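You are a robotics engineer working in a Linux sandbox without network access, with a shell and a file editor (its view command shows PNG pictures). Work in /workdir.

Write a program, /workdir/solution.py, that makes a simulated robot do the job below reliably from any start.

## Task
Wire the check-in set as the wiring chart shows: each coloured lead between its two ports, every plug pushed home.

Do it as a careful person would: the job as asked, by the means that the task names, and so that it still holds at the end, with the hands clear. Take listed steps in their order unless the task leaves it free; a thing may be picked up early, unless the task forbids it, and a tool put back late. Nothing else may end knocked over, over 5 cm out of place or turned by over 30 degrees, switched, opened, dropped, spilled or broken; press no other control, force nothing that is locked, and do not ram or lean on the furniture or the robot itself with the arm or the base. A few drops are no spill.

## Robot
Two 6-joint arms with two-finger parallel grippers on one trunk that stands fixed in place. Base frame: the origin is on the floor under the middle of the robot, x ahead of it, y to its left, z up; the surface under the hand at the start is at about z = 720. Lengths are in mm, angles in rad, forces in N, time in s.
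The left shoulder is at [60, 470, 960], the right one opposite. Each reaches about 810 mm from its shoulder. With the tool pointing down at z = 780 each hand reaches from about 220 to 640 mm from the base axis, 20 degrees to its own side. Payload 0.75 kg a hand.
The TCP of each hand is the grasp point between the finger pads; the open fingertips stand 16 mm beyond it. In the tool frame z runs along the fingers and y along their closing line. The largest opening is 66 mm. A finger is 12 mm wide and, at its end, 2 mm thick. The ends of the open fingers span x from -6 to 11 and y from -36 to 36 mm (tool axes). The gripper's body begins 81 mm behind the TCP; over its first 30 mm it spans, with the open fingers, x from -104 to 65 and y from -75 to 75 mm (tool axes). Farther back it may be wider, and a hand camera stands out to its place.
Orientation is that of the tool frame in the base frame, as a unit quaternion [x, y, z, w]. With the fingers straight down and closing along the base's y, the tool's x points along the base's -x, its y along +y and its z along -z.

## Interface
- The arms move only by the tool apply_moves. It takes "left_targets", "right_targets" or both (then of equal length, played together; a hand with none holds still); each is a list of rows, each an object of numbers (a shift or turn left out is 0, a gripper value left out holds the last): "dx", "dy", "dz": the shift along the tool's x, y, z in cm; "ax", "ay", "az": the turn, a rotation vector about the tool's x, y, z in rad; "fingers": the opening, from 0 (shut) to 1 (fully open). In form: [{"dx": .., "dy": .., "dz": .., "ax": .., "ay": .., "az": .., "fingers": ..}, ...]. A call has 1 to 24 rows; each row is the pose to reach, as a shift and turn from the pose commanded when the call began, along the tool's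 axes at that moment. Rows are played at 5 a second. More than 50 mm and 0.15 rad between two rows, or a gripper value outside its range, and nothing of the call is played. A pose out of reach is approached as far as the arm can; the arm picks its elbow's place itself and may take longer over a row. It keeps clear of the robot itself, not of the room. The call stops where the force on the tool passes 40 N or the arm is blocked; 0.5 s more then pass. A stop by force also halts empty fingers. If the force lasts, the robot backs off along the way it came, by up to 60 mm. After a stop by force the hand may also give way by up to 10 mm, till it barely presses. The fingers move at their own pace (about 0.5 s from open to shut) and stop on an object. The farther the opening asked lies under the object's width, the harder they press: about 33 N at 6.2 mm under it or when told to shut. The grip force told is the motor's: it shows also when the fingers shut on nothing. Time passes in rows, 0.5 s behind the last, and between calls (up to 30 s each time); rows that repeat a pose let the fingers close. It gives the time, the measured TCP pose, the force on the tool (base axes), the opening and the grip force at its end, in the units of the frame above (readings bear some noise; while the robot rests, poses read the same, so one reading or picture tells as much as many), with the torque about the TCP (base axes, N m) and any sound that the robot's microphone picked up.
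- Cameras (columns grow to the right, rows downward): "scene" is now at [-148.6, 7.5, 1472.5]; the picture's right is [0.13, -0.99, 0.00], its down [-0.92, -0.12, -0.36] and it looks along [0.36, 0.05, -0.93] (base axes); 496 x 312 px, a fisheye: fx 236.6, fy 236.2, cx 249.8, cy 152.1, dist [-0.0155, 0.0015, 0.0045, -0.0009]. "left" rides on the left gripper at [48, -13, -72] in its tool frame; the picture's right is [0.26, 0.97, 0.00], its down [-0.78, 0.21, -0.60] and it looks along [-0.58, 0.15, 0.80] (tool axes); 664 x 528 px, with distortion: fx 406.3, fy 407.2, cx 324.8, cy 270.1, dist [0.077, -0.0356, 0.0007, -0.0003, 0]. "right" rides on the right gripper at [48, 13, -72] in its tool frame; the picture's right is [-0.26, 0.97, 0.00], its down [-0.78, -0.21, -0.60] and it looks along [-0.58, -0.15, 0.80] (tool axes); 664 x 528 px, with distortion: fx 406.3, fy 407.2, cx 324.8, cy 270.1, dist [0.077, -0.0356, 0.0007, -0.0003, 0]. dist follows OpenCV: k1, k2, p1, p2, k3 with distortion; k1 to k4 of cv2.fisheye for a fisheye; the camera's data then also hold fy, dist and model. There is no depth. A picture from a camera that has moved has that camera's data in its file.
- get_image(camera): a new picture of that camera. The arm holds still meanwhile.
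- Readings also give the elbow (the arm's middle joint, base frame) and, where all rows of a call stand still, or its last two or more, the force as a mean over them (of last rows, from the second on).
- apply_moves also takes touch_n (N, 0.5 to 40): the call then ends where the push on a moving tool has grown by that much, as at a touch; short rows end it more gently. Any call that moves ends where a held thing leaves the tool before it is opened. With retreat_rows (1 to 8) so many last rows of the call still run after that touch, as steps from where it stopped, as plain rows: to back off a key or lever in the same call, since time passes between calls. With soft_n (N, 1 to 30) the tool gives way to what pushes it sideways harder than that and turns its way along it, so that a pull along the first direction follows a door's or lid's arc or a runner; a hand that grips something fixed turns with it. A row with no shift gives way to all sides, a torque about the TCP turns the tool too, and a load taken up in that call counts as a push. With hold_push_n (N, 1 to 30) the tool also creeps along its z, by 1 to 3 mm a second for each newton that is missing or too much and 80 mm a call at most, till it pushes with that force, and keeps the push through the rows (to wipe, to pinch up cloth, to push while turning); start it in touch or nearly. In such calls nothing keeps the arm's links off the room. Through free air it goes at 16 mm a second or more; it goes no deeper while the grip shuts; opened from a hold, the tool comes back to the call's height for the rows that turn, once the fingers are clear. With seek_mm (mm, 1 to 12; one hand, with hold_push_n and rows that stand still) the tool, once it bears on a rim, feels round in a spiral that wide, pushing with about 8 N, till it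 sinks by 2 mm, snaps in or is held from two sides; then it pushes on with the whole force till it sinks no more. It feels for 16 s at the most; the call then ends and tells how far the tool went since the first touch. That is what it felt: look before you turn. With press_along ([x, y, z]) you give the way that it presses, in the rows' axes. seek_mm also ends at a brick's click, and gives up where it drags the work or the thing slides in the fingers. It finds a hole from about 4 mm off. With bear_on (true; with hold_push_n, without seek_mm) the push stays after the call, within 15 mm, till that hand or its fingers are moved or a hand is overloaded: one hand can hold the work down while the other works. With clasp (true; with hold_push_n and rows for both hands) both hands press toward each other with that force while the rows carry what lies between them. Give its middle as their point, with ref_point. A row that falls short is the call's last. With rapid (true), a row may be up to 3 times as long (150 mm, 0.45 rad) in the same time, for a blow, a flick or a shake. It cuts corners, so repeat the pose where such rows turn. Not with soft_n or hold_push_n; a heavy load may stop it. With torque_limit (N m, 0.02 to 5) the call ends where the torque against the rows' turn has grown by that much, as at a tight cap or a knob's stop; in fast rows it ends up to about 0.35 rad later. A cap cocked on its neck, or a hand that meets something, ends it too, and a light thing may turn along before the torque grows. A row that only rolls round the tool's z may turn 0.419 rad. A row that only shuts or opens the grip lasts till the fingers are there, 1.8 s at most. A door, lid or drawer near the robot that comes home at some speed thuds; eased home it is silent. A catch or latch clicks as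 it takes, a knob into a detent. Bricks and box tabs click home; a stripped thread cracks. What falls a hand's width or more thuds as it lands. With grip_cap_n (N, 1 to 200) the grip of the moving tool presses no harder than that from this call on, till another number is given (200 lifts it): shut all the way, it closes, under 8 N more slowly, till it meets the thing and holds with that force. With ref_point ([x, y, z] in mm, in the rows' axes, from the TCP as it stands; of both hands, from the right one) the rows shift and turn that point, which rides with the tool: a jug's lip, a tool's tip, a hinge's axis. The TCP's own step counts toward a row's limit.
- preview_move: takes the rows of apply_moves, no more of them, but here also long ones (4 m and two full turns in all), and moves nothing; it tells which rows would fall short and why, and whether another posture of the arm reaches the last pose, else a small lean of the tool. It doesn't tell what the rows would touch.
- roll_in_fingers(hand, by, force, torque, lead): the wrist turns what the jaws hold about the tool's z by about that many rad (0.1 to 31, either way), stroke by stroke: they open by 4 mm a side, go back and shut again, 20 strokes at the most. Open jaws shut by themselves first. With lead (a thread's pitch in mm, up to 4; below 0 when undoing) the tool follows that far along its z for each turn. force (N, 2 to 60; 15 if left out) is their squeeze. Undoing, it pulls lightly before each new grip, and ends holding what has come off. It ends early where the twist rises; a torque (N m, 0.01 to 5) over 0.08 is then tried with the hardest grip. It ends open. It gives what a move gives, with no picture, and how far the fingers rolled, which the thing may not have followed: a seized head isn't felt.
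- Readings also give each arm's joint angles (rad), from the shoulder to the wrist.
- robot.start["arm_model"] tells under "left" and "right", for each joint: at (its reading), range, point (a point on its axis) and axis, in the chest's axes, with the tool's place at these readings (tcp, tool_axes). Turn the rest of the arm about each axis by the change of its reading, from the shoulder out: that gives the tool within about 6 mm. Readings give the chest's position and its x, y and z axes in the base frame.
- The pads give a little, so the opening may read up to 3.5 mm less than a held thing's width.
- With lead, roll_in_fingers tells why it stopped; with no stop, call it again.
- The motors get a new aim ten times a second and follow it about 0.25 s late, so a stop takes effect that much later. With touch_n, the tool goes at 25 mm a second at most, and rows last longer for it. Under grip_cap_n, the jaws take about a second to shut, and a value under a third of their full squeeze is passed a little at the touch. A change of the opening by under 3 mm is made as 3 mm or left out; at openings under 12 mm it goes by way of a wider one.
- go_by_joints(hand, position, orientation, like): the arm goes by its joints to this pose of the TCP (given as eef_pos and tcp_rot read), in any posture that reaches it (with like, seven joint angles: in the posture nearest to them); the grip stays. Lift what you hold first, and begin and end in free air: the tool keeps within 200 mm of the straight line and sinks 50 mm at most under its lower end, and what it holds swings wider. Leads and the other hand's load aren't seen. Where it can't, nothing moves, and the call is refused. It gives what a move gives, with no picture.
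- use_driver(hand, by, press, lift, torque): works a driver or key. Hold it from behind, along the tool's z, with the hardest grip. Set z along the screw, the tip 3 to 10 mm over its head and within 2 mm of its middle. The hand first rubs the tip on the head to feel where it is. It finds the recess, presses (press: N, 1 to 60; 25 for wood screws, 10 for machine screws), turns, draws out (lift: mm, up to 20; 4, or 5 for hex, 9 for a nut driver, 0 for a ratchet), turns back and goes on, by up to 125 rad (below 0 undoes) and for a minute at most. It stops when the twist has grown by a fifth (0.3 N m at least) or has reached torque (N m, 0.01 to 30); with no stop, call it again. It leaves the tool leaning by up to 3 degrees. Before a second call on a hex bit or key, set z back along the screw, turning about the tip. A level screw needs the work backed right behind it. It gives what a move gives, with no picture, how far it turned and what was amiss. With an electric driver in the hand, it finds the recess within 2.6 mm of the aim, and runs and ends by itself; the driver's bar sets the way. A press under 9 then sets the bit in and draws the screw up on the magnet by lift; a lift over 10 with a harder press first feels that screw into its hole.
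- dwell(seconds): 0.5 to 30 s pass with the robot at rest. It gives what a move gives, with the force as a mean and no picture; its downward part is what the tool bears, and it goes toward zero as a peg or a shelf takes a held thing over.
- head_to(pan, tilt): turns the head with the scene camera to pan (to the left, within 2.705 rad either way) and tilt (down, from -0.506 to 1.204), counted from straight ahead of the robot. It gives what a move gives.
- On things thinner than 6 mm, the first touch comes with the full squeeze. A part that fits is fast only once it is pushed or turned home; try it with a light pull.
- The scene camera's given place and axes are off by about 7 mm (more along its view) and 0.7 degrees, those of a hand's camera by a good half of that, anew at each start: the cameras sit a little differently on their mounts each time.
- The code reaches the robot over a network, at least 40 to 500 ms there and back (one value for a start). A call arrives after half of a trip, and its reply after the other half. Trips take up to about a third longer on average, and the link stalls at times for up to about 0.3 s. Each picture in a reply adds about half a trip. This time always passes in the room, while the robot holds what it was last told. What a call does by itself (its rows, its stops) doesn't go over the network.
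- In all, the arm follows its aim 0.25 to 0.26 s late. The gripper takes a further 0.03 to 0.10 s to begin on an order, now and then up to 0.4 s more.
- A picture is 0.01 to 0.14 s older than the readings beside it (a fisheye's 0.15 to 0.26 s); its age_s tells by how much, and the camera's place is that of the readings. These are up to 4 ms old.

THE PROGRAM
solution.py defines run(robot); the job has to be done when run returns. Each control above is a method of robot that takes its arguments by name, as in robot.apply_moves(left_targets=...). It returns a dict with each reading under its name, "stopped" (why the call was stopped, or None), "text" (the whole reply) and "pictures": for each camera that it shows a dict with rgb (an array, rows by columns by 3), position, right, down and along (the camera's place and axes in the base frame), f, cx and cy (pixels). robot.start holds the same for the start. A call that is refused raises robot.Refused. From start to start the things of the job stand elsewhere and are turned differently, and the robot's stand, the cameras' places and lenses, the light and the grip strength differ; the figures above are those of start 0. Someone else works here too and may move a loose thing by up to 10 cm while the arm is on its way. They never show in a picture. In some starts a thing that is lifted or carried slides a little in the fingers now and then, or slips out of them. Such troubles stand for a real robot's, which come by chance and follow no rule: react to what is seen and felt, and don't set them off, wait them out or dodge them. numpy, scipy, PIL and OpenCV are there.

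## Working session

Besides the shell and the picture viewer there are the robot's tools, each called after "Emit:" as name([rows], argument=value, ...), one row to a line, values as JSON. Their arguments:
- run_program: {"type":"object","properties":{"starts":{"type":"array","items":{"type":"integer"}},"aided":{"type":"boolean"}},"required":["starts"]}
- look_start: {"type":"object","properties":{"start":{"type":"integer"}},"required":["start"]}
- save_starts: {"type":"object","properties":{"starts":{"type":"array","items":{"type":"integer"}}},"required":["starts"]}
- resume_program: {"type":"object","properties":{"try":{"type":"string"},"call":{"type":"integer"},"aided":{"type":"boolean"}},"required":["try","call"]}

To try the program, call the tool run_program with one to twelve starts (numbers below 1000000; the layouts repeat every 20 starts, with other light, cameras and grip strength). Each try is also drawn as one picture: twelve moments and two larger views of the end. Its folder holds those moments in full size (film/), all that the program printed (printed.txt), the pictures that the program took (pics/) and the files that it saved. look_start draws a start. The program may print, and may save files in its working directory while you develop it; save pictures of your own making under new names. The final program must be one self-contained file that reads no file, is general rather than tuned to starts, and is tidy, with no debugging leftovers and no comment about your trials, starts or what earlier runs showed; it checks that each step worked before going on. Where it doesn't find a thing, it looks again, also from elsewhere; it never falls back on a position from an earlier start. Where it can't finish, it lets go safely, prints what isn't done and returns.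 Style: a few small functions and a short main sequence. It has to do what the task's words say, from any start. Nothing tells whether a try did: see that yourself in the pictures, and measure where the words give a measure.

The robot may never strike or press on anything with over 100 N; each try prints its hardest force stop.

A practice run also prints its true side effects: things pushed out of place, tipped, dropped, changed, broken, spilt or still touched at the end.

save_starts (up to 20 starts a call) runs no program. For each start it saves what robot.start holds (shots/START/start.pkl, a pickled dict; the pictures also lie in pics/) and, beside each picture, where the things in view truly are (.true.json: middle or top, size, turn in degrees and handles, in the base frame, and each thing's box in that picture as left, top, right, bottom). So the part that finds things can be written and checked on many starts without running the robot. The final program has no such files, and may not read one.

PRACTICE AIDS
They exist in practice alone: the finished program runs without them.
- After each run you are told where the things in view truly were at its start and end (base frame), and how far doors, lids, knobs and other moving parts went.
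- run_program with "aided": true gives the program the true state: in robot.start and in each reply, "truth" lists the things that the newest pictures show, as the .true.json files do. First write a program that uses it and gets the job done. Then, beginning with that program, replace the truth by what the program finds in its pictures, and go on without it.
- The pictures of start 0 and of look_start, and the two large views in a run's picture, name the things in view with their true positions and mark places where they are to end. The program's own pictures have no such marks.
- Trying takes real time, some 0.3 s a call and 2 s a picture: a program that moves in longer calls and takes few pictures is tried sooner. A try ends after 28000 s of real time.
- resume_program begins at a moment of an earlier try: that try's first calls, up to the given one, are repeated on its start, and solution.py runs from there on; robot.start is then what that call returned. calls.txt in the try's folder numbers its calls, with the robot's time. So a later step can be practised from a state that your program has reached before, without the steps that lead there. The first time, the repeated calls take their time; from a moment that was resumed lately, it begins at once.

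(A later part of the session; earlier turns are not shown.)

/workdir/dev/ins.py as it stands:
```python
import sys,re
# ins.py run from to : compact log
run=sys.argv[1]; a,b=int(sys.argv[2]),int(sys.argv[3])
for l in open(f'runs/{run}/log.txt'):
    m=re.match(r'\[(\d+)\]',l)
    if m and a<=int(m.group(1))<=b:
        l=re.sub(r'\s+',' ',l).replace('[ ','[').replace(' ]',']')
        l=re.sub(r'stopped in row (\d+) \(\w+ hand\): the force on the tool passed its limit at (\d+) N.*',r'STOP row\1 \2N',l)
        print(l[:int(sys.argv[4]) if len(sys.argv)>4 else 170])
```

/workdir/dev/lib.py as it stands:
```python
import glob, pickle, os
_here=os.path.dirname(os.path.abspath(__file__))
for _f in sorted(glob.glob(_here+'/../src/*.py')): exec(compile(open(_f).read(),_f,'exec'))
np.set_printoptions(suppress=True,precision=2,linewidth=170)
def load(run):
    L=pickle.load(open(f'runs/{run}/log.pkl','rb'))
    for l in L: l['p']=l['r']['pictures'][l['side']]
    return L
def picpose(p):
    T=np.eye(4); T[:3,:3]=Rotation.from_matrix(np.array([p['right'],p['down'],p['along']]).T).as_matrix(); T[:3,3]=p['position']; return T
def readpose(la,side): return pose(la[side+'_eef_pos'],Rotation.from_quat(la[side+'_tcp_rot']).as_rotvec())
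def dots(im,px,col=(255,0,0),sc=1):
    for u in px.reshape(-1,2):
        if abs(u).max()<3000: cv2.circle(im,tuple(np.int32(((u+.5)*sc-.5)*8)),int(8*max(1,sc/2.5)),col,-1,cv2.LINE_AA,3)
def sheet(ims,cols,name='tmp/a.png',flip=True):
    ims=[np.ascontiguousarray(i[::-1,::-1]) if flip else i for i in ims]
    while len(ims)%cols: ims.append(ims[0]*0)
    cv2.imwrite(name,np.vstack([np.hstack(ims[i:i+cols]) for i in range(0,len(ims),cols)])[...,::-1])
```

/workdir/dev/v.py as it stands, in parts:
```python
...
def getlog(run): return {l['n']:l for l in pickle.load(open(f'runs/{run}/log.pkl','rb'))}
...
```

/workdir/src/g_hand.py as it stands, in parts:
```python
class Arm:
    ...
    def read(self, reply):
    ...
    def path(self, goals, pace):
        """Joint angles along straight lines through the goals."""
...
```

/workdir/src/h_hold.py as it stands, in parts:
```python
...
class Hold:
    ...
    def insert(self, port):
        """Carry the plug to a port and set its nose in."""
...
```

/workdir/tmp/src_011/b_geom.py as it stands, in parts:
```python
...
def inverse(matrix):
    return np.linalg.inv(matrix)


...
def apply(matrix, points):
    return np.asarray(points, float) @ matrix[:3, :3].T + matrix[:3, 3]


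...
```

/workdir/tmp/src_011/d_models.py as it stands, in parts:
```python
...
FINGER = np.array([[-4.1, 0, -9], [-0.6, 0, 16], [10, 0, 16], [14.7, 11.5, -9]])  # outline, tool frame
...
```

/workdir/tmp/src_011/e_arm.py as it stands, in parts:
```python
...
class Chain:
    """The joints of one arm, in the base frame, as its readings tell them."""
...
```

View /workdir/tmp/a.png

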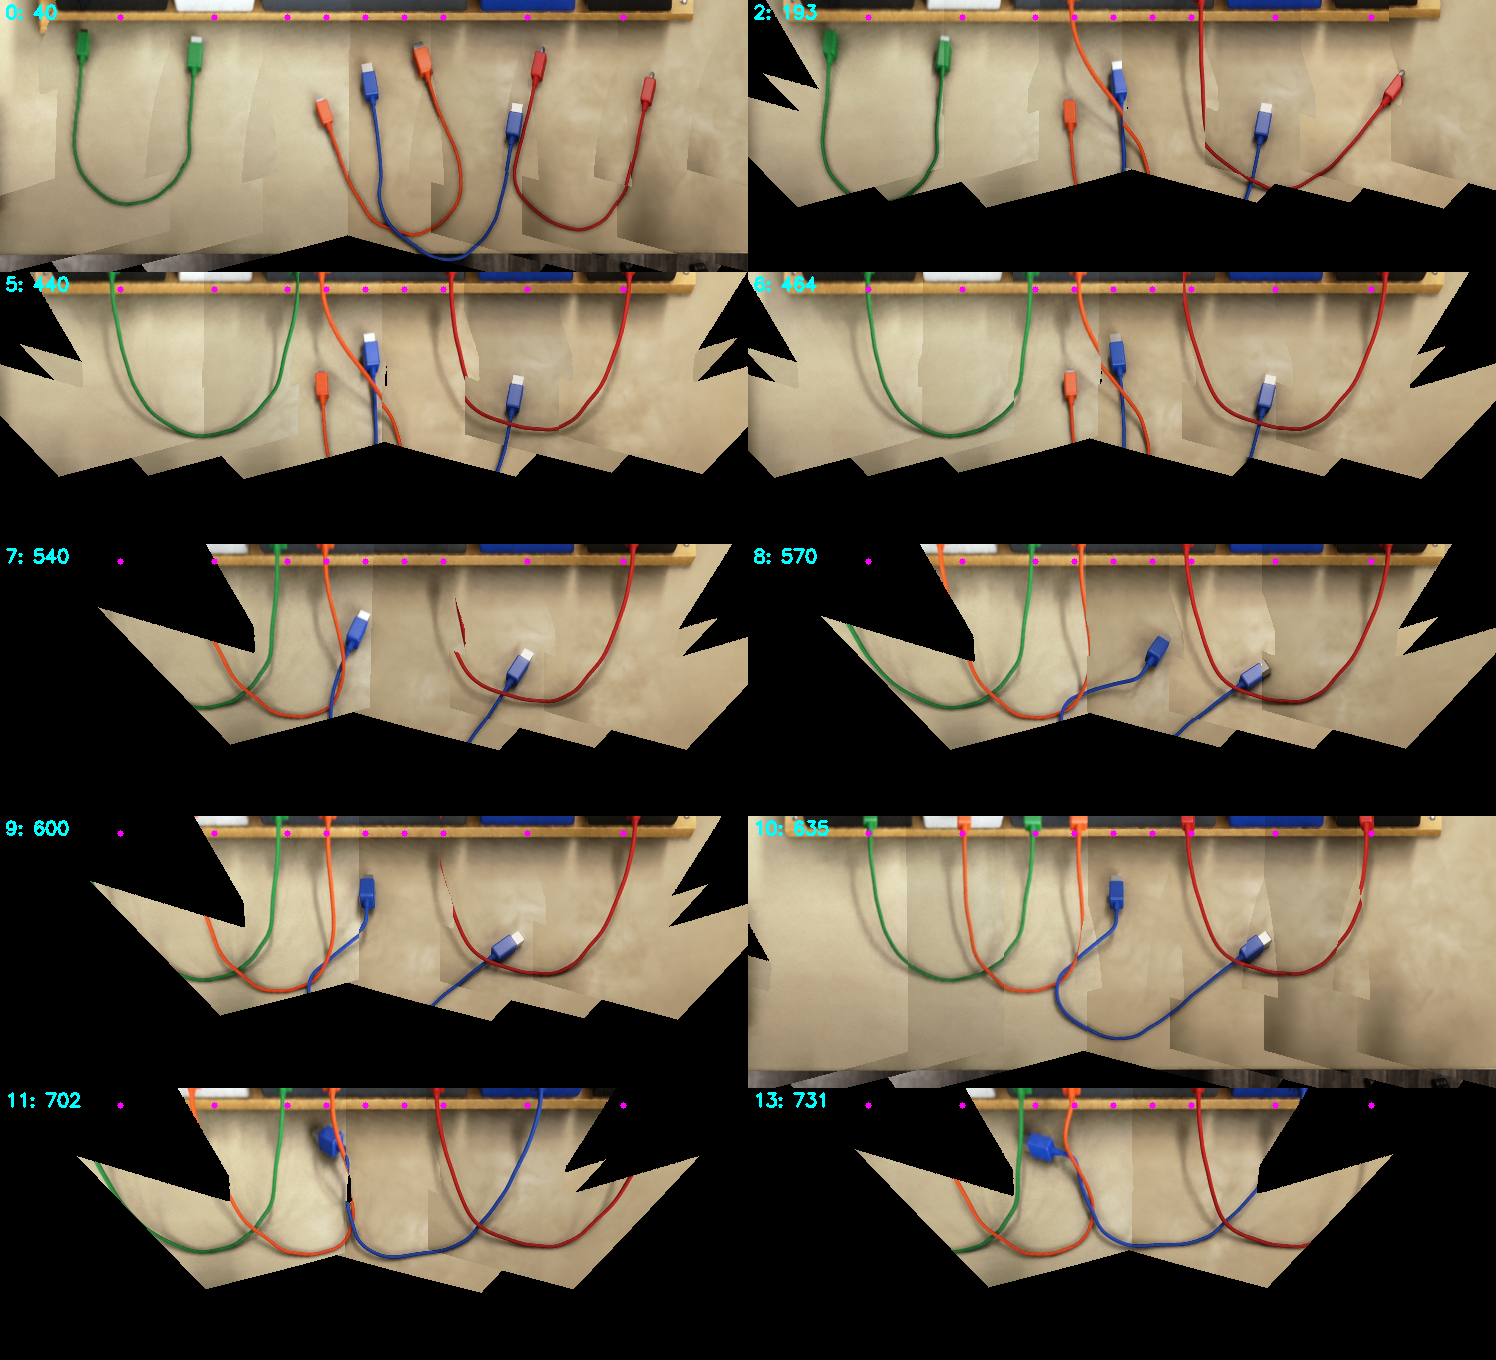

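```bash
cd /workdir && python3 dev/ins.py 014_start3 441 452 150; python3 dev/ins.py 014_start3 540 612 150 | grep -v SEARCH; RAW=1 python3 dev/v.py 014_start3 4 0.55 0 442 445 448 541 545 549 552 554 572 580 583 585
```

```text
[441] PICK [441] r30 bLAN [-118, -177, -11] r16 
[449] REPLY STOP row1 40N
[451] PICKED False 29.5 (41, 56) 
[451] DONE [441] r30 bLAN [-118, -177, -11] r16 nopick 
[540] PICK [540] r30 bLAN [-76, 6, -25] r6 
[551] nose [-70.2 -2. -16.9 -0.3 0.8 -24.9] in [13.7 -0.3 -16.6 0.2 0.6 -0.7] (36, 43) 1 m 54 True False w 15.0 truth [-92. 8. 24.] est [-91.9 8.1 24.
[551] PICKED True 15.0 (36, 43) 
[553] nose [-36.7 1.6 41.7 -0. -1.8 0.6] in [13.8 -0.4 -16.5 0. -1. -0.5] (35, 44) 1 m 114 True False w 15.0 truth [-61. -45. 82.] est [-60.6 -44.6 82
[554] nose [-36.5 1.6 41.8 -0.1 -1.9 0.7] in [14. -0.4 -16.6 -0. -1.2 -0.5] (35, 44) 1 m 116 True False w 15.0 truth [-61. -45. 82.] est [-60.4 -44.7 
[556] nose [-115.8 -1. 42.7 0. 0.5 -0.4] in [13.9 -0.4 -16.6 0. -0.2 -0.5] (38, 43) 1 m 45 True False w 15.0 truth [-141. -47. 84.] est [-139.7 -46.8 
[558] nose [-120.6 -0.1 -23.6 -0.5 0.4 -0.1] in [13.9 -0.3 -16.6 0. -0.2 -0.6] (38, 43) 1 m 56 True False w 15.0 truth [-145. -46. 18.] est [-144.5 -4
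[559] PUT [-130. -46.] 
[561] DONE [540] r30 bLAN [-76, 6, -25] r6 put 
[571] PICK [571] r30 bLAN [-99, -56, -33] r16 
[581] nose [-96.3 -18.5 -18.4 3. 12.5 -31.7] in [12.2 -0.2 -11.9 -0.1 12.5 -0.7] (32, 33) 2 m 27 True False w 14.8 truth [-116. -53. 27.] est [-116.1 
[581] PICKED True 14.8 (32, 33) 
[583] nose [-37.6 1.3 40. 0.3 1.9 -0.6] in [12.9 -0.4 -12. -0.3 11.7 -0.9] (33, 33) 1 m 122 True False w 15.0 truth [-63. -44. 82.] est [-61.5 -44.5 8
[584] nose [-37.5 1.1 40. 0.2 1.9 -0.7] in [13. -0.5 -12.1 -0.4 11.6 -1.1] (33, 33) 1 m 125 True False w 15.0 truth [-63. -44. 82.] est [-61.4 -44.6 8
[586] nose [-57.3 -9. 37.7 -0.2 1.6 -0.3] in [13.2 -0.6 -12.2 -0.3 11.5 -1.1] (33, 33) 1 m 71 True False w 15.0 truth [-82. -9. 79.] est [-81.2 -8.9 7
[588] nose [-58. -5.3 -17. -0.2 1. 0.2] in [13.1 -0.5 -12.1 -0.2 11.6 -1.2] (33, 33) 1 m 32 True False w 14.8 truth [-83. -5. 24.] est [-81.9 -5.4 24.
[589] PUT [-70. -6.] 
[591] DONE [571] r30 bLAN [-99, -56, -33] r16 put 
[601] PICK [601] r30 bLAN [-63, -3, -1] r16 
[611] PICKED False 31.8 (25, 54) 
[611] DONE [601] r30 bLAN [-63, -3, -1] r16 nopick 
```

View /workdir/tmp/a.png

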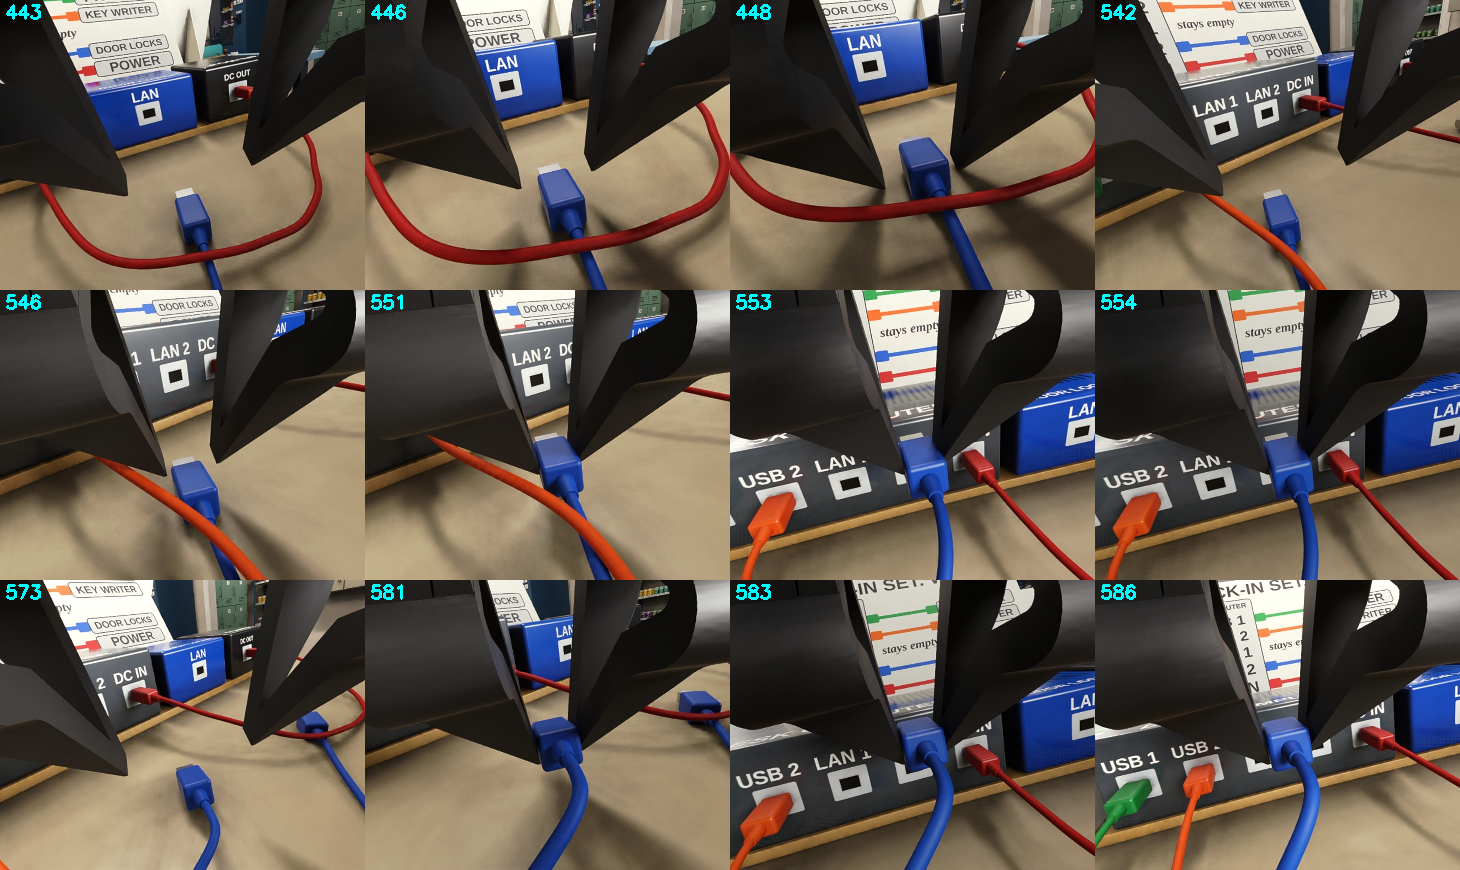

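```bash
cd /workdir && cat > dev/t13.py <<'EOF'
import sys,re; sys.path.insert(0,'dev')
from v import *
for run in sys.argv[1:]:
    C=pickle.load(open(f'runs/{run}/calls.pkl','rb')); L=getlog(run); T=open(f'runs/{run}/log.txt').read()
    for m in re.finditer(r'\[(\d+)\] PICK \[\d+\] (.*)\n(?:.*\n)*?\[(\d+)\] PICKED (\w+)',T):
        a,b=int(m[1]),int(m[3]); cs=[c for c in C if a<c['n']<=b]
        h=[l for n,l in L.items() if a<n<=b and 'held' in l]
        up=apply(inverse(h[0]['held']),FINGER[2]) if h else None
        print(run[-1],a,m[2][:28].ljust(28),' '.join(f"{apply(c['tool'],FINGER[2])[2]:.0f}/{np.linalg.norm(c['force']):.0f}" for c in cs[1:]),'' if up is None else up[[0,2]].round(1))
EOF
python3 dev/t13.py 014_start0 014_start1 014_start2 014_start3; grep -n "^44[5-9]" runs/014_start3/calls.txt | cut -c1-300
```

```text
0 42 l30 gA [-22, 92, 11] r16     21/16 17/16 15/19 0/18 0/8 20/19 [-15.7  -4.4]
0 146 l30 oC [-35, 141, -5] r16    19/11 19/10 18/9 0/15 0/13 17/13 [-14.4  -4.9]
0 223 r30 rDC [-37, -111, -23] r16 19/11 18/11 17/12 0/16 0/14 21/13 [-14.9  -5.8]
0 298 l30 gC [-48, 222, 10] r16    20/10 17/12 17/14 1/16 1/18 1/18 1/14 22/12 [-14.8  -3.9]
0 374 r35 oA [-41, 9, -8] r16      19/14 18/13 20/5 0/16 1/14 16/16 [-15.1  -5.1]
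0 461 r30 bLAN [-57, -154, 2] r16  21/9 19/4 18/4 0/15 0/10 19/10 [-13.6  -6.9]
0 533 r30 bLAN [-64, -22, 10] r16  20/10 19/4 18/6 1/16 1/13 16/14 [-14.3  -6.5]
0 600 r20 rDC [-119, -219, -22] r1 18/9 0/16 0/16 23/9 [-15.9  -6. ]
1 41 l30 oC [-60, 170, -1] r16    20/12 19/11 17/9 0/17 0/9 22/14 [-15.5  -4.7]
1 191 r30 oA [-67, 37, 3] r16      19/11 19/7 19/8 1/13 0/11 20/13 [-15.8  -5. ]
1 282 r25 bLAN [-61, -56, -1] r16  18/9 18/6 17/10 0/14 0/11 20/13 [-15.4  -6.6]
1 369 r30 bLAN [-58, 78, 41] r16   19/13 8/8 7/7 6/6 5/7 14/13 [-13.1  -2.5]
1 417 r30 gA [-53, 20, 20] r16     19/10 17/7 15/9 0/12 0/10 15/9 [-16.1  -5.2]
1 509 r30 rDC [-124, -134, -6] r16 16/8 16/5 17/5 0/20 1/18 23/10 [-15.9  -5.3]
1 598 r20 rDC [-135, -274, -32] r1 18/7 17/7 17/5 0/17 1/18 22/10 [-16.2  -5.6]
1 685 l30 gC [-180, 224, 51] r16   23/7 20/6 19/9 1/16 1/6 1/10 1/8 18/14 [-16.4  -4.5]
1 720 l30 gC [-128, 299, 46] r16   21/3 16/9 16/9 1/18 1/16 21/12 [-14.5  -4.5]
1 787 r20 bLAN [-103, -34, 39] r11 19/9 19/8 19/7 19/6 80/11 
1 803 r20 bLAN [-102, -34, 39] r7  20/9 20/9 19/7 20/8 81/10 
1 819 r20 bLAN [-103, -34, 39] r12 16/9 17/2 17/3 17/3 74/10 
1 835 r20 bLAN [-103, -34, 39] r8  16/11 16/4 16/3 14/25 15/21 15/21 15/19 71/10 
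1 866 r20 bLAN [-96, -30, 37] r16  16/12 16/5 16/5 16/4 72/10 
1 882 r20 bLAN [-91, -26, 36] r16  15/18 15/4 15/3 15/2 69/11 
1 898 r20 bLAN [-81, -15, 36] r16  15/14 16/3 16/2 15/31 14/25 14/24 15/22 65/12 
1 918 r20 bLAN [-66, 2, 35] r16    16/9 16/6 16/5 0/19 1/13 13/12 [-14.   -7.1]
2 27 r30 rDC [-21, -246, -17] r16 17/8 18/8 17/9 -0/9 -0/10 22/10 [-18.5  -5.7]
2 116 l30 oC [-19, 129, -27] r16   22/10 19/4 19/9 0/13 0/8 19/13 [-12.7  -5.2]
2 194 l30 oA [-80, 12, -27] r16    22/14 20/4 18/8 0/14 0/13 21/14 [-16.4  -5.4]
2 271 l35 gC [-73, 251, -20] r16   19/7 1/24 1/16 21/10 [-15.9  -4.6]
2 342 r20 rDC [-61, -374, -45] r16 21/7 18/4 18/8 -0/15 -0/15 18/10 [-16.6  -5.8]
2 414 l30 gA [-119, 126, -26] r16  18/9 0/18 1/15 19/11 [-15.2  -5.2]
2 486 r30 bLAN [-136, -51, -20] r1 19/8 19/9 18/11 0/11 -0/12 20/11 [-15.5  -6.9]
2 554 r30 bLAN [-93, 81, 41] r16   20/12 20/5 18/3 18/3 76/15 
2 570 r30 bLAN [-94, 80, 42] r16   20/12 19/12 18/13 1/15 1/12 1/13 1/14 61/13 
2 590 r30 bLAN [-94, 81, 46] r16   22/12 18/5 19/11 0/17 1/14 15/14 [-12.6  -7.4]
3 40 r25 oA [-41, -63, 17] r16    19/10 18/10 17/12 0/15 0/10 22/13 [-14.2  -4.9]
3 118 r30 rDC [-45, -207, -13] r16 19/7 19/9 1/13 1/14 22/10 [-15.1  -5.6]
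3 193 l30 gC [-22, 331, -5] r16    18/9 19/7 1/15 1/4 1/10 1/12 17/11 [-14.5  -3.8]
3 271 l35 gA [-35, 201, 6] r16     19/12 18/11 17/14 1/17 1/8 1/7 1/11 18/13 [-14.9  -4.5]
3 366 r20 rDC [-75, -337, -36] r16 20/8 19/7 1/15 1/9 1/5 1/8 19/10 [-15.   -5.8]
3 441 r30 bLAN [-118, -177, -11] r 18/7 18/9 1/24 1/1 1/1 66/9 
3 464 l30 oC [-102, 52, 2] r16     18/21 19/16 19/15 1/13 1/14 1/11 0/12 18/22 [-14.1  -4.6]
3 540 r30 bLAN [-76, 6, -25] r6    25/9 21/4 19/4 6/11 5/7 22/14 [-14.3  -2.4]
3 571 r30 bLAN [-99, -56, -33] r16 21/3 20/4 1/14 0/11 18/12 [-11.   -9.6]
3 601 r30 bLAN [-63, -3, -1] r16   19/10 17/10 15/12 1/12 1/12 65/12 
3 635 r25 bLAN [-131, -172, -55] r 18/4 19/7 20/8 0/14 1/14 17/10 [-14.1  -7.3]
3 703 r25 bLAN [-39, 53, 58] r16   20/13 19/14 18/10 18/10 80/14 
3 719 r25 bLAN [-45, 86, 62] r13   20/13 19/6 19/6 74/14 
445:445 564.5 s apply_moves
446:446 564.7 s get_image
447:447 566.4 s apply_moves
448:448 566.6 s get_image
449:449 567.7 s apply_moves
```

```bash
cd /workdir && python3 - <<'EOF'
import sys; sys.path.insert(0,'dev')
from v import *
C=pickle.load(open('runs/014_start3/calls.pkl','rb'))
for c in C:
    if 443<c['n']<451: print(c['n'],c['q'].round(3),((c['aims'][-1]-c['q'])*1000).round(),c['force'],apply(c['tool'],FINGER[2]))
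st=pickle.load(open('shots/3/start.pkl','rb')); print(Chain(st,'right').limits)
for run in ('014_start0','014_start1','014_start2','014_start3'):
    C=pickle.load(open(f'runs/{run}/calls.pkl','rb'))
    print(run,[(c['n'],c['q'][[1,2,4]].round(2).tolist(),int(np.linalg.norm(c['force']))) for c in C if np.linalg.norm(c['force'])>23 and 'F' not in c][:12])
EOF
grep -h "REPLY" runs/014_start3/log.txt | grep -v snap | cut -c1-400
```

```text
444 [ 0.73  0.48  2.21 -1.32  0.42  2.13] [ 3. 13. -5. -1. -3. 15.] [-4.2 -2.2  5.2] [-130.8  -175.2    17.94]
445 [ 0.74  0.48  2.21 -1.31  0.43  2.14] [ 11. -11.   8.   2.  -3.   8.] [ 6.6  3.7 -5.3] [-131.85 -174.05   18.43]
447 [ 0.74  0.54  2.21 -1.45  0.41  2.28] [ 1. 20. -4. -6. -8. 10.] [-12.1  -3.8  19.8] [-130.99 -174.05    0.77]
449 [ 0.73  0.54  2.21 -1.46  0.42  2.28] [  4.  20.  -5.   0. -15.   7.] [-0.4  0.2  1.4] [-129.68 -175.66    1.5 ]
450 [ 0.73  0.54  2.21 -1.45  0.42  2.27] [  0.   0.   2. -16.   0.  12.] [-0.2 -0.6 -1.3] [-130.16 -175.85    1.39]
[[-3.05  3.05]
 [-1.82  1.22]
 [ 0.03  3.11]
 [-3.05  3.05]
 [-1.83  2.2 ]
 [-3.05  3.05]]
014_start0 []
014_start1 [(389, [0.45, 2.01, 0.62], 30), (842, [0.62, 1.83, 0.3], 24), (905, [0.71, 1.64, 0.39], 31), (906, [0.71, 1.64, 0.38], 25), (907, [0.71, 1.64, 0.37], 24)]
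014_start2 [(276, [0.56, 2.23, 0.31], 24)]
014_start3 [(188, [1.08, 0.56, 1.43], 23), (299, [1.17, 0.68, 1.02], 23), (303, [1.13, 0.77, 0.98], 25), (447, [0.54, 2.21, 0.41], 23), (760, [1.1, 0.49, 1.46], 23)]
[449]    REPLY stopped in row 1 (right hand): the force on the tool passed its limit at 40 N (the readings are from after the stop); the commanded pose is now the measured one
[730]    REPLY left hand out of reach, approached as far as the arm can: row 14 (row 14: joint 2 at its end (1 is at the shoulder); short by 4.0 mm and 0.0 rad)
```

```bash
cd /workdir && for i in 0 1 2 3; do grep -B2 "PUSHED" runs/014_start$i/log.txt | grep press | awk '{print $3","$4}' | tr '\n' ' '; echo; done; python3 - <<'EOF'
import json,glob
T=json.load(open(glob.glob('/workdir/shots/0/pics/*scene*.true.json')[0]))
for t in (T if isinstance(T,list) else T.get('things',T)):
    print({k:v for k,v in t.items() if k!='box'})
EOF
```

```text
18,6 15,3 12,5 12,3 12,5 12,5 15,4 12,5 
15,4 33,8 27,8 33,8 12,5 12,5 18,6 15,4 12,5 12,3 15,4 
12,5 12,3 12,5 12,3 12,3 18,3 12,5 15,4 
15,4 12,5 12,3 18,6 12,3 18,6 12,5 
{'name': 'green lead', 'centre': [372.0, 82.0, 723.0], 'corners': [[473.0, 35.0, 725.0], [449.0, 164.0, 725.0], [318.0, 118.0, 722.0], [335.0, 30.0, 722.0]], 'top_z': 726.0}
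{'name': 'green plug', 'centre': [468.0, 168.0, 725.0], 'size': [14.0, 11.0, 42.0], 'yaw': -78.0, 'tilt': 90, 'foot_top_z': [720.0, 731.0]}
{'name': 'green plug', 'centre': [494.0, 39.0, 725.0], 'size': [17.0, 11.0, 46.0], 'yaw': -79.0, 'tilt': 90, 'foot_top_z': [720.0, 731.0]}
{'name': 'orange lead', 'centre': [368.0, 39.0, 724.0], 'corners': [[462.0, 94.0, 725.0], [328.0, 91.0, 725.0], [315.0, 3.0, 723.0], [454.0, -37.0, 725.0]], 'top_z': 726.0}
{'name': 'orange plug', 'centre': [481.0, 92.0, 725.0], 'size': [14.0, 11.0, 42.0], 'yaw': -94.0, 'tilt': 90, 'foot_top_z': [720.0, 731.0]}
{'name': 'orange plug', 'centre': [474.0, -39.0, 725.0], 'size': [17.0, 11.0, 46.0], 'yaw': -97.0, 'tilt': 90, 'foot_top_z': [720.0, 731.0]}
{'name': 'blue lead', 'centre': [345.0, -146.0, 723.0], 'corners': [[440.0, -205.0, 727.0], [433.0, -75.0, 727.0], [297.0, -99.0, 722.0], [295.0, -193.0, 722.0]], 'top_z': 728.0}
{'name': 'blue plug', 'centre': [454.0, -73.0, 727.0], 'size': [16.0, 15.0, 48.0], 'yaw': -85.0, 'tilt': 90, 'foot_top_z': [720.0, 735.0]}
{'name': 'blue plug', 'centre': [462.0, -205.0, 727.0], 'size': [16.0, 15.0, 48.0], 'yaw': -88.0, 'tilt': 90, 'foot_top_z': [720.0, 735.0]}
{'name': 'red lead', 'centre': [339.0, -161.0, 724.0], 'corners': [[460.0, -147.0, 726.0], [329.0, -101.0, 724.0], [269.0, -176.0, 724.0], [378.0, -256.0, 726.0]], 'top_z': 726.0}
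{'name': 'red plug', 'centre': [479.0, -156.0, 726.0], 'size': [13.0, 12.0, 46.0], 'yaw': -113.0, 'tilt': 90, 'foot_top_z': [720.0, 732.0]}
{'name': 'red plug', 'centre': [398.0, -264.0, 726.0], 'size': [13.0, 12.0, 46.0], 'yaw': -111.0, 'tilt': 90, 'foot_top_z': [720.0, 732.0]}
{'name': 'short rail', 'centre': [375.0, 397.0, 728.0], 'size': [148.0, 14.0, 16.0], 'yaw': 0.0, 'tilt': 0, 'foot_top_z': [720.0, 736.0]}
```

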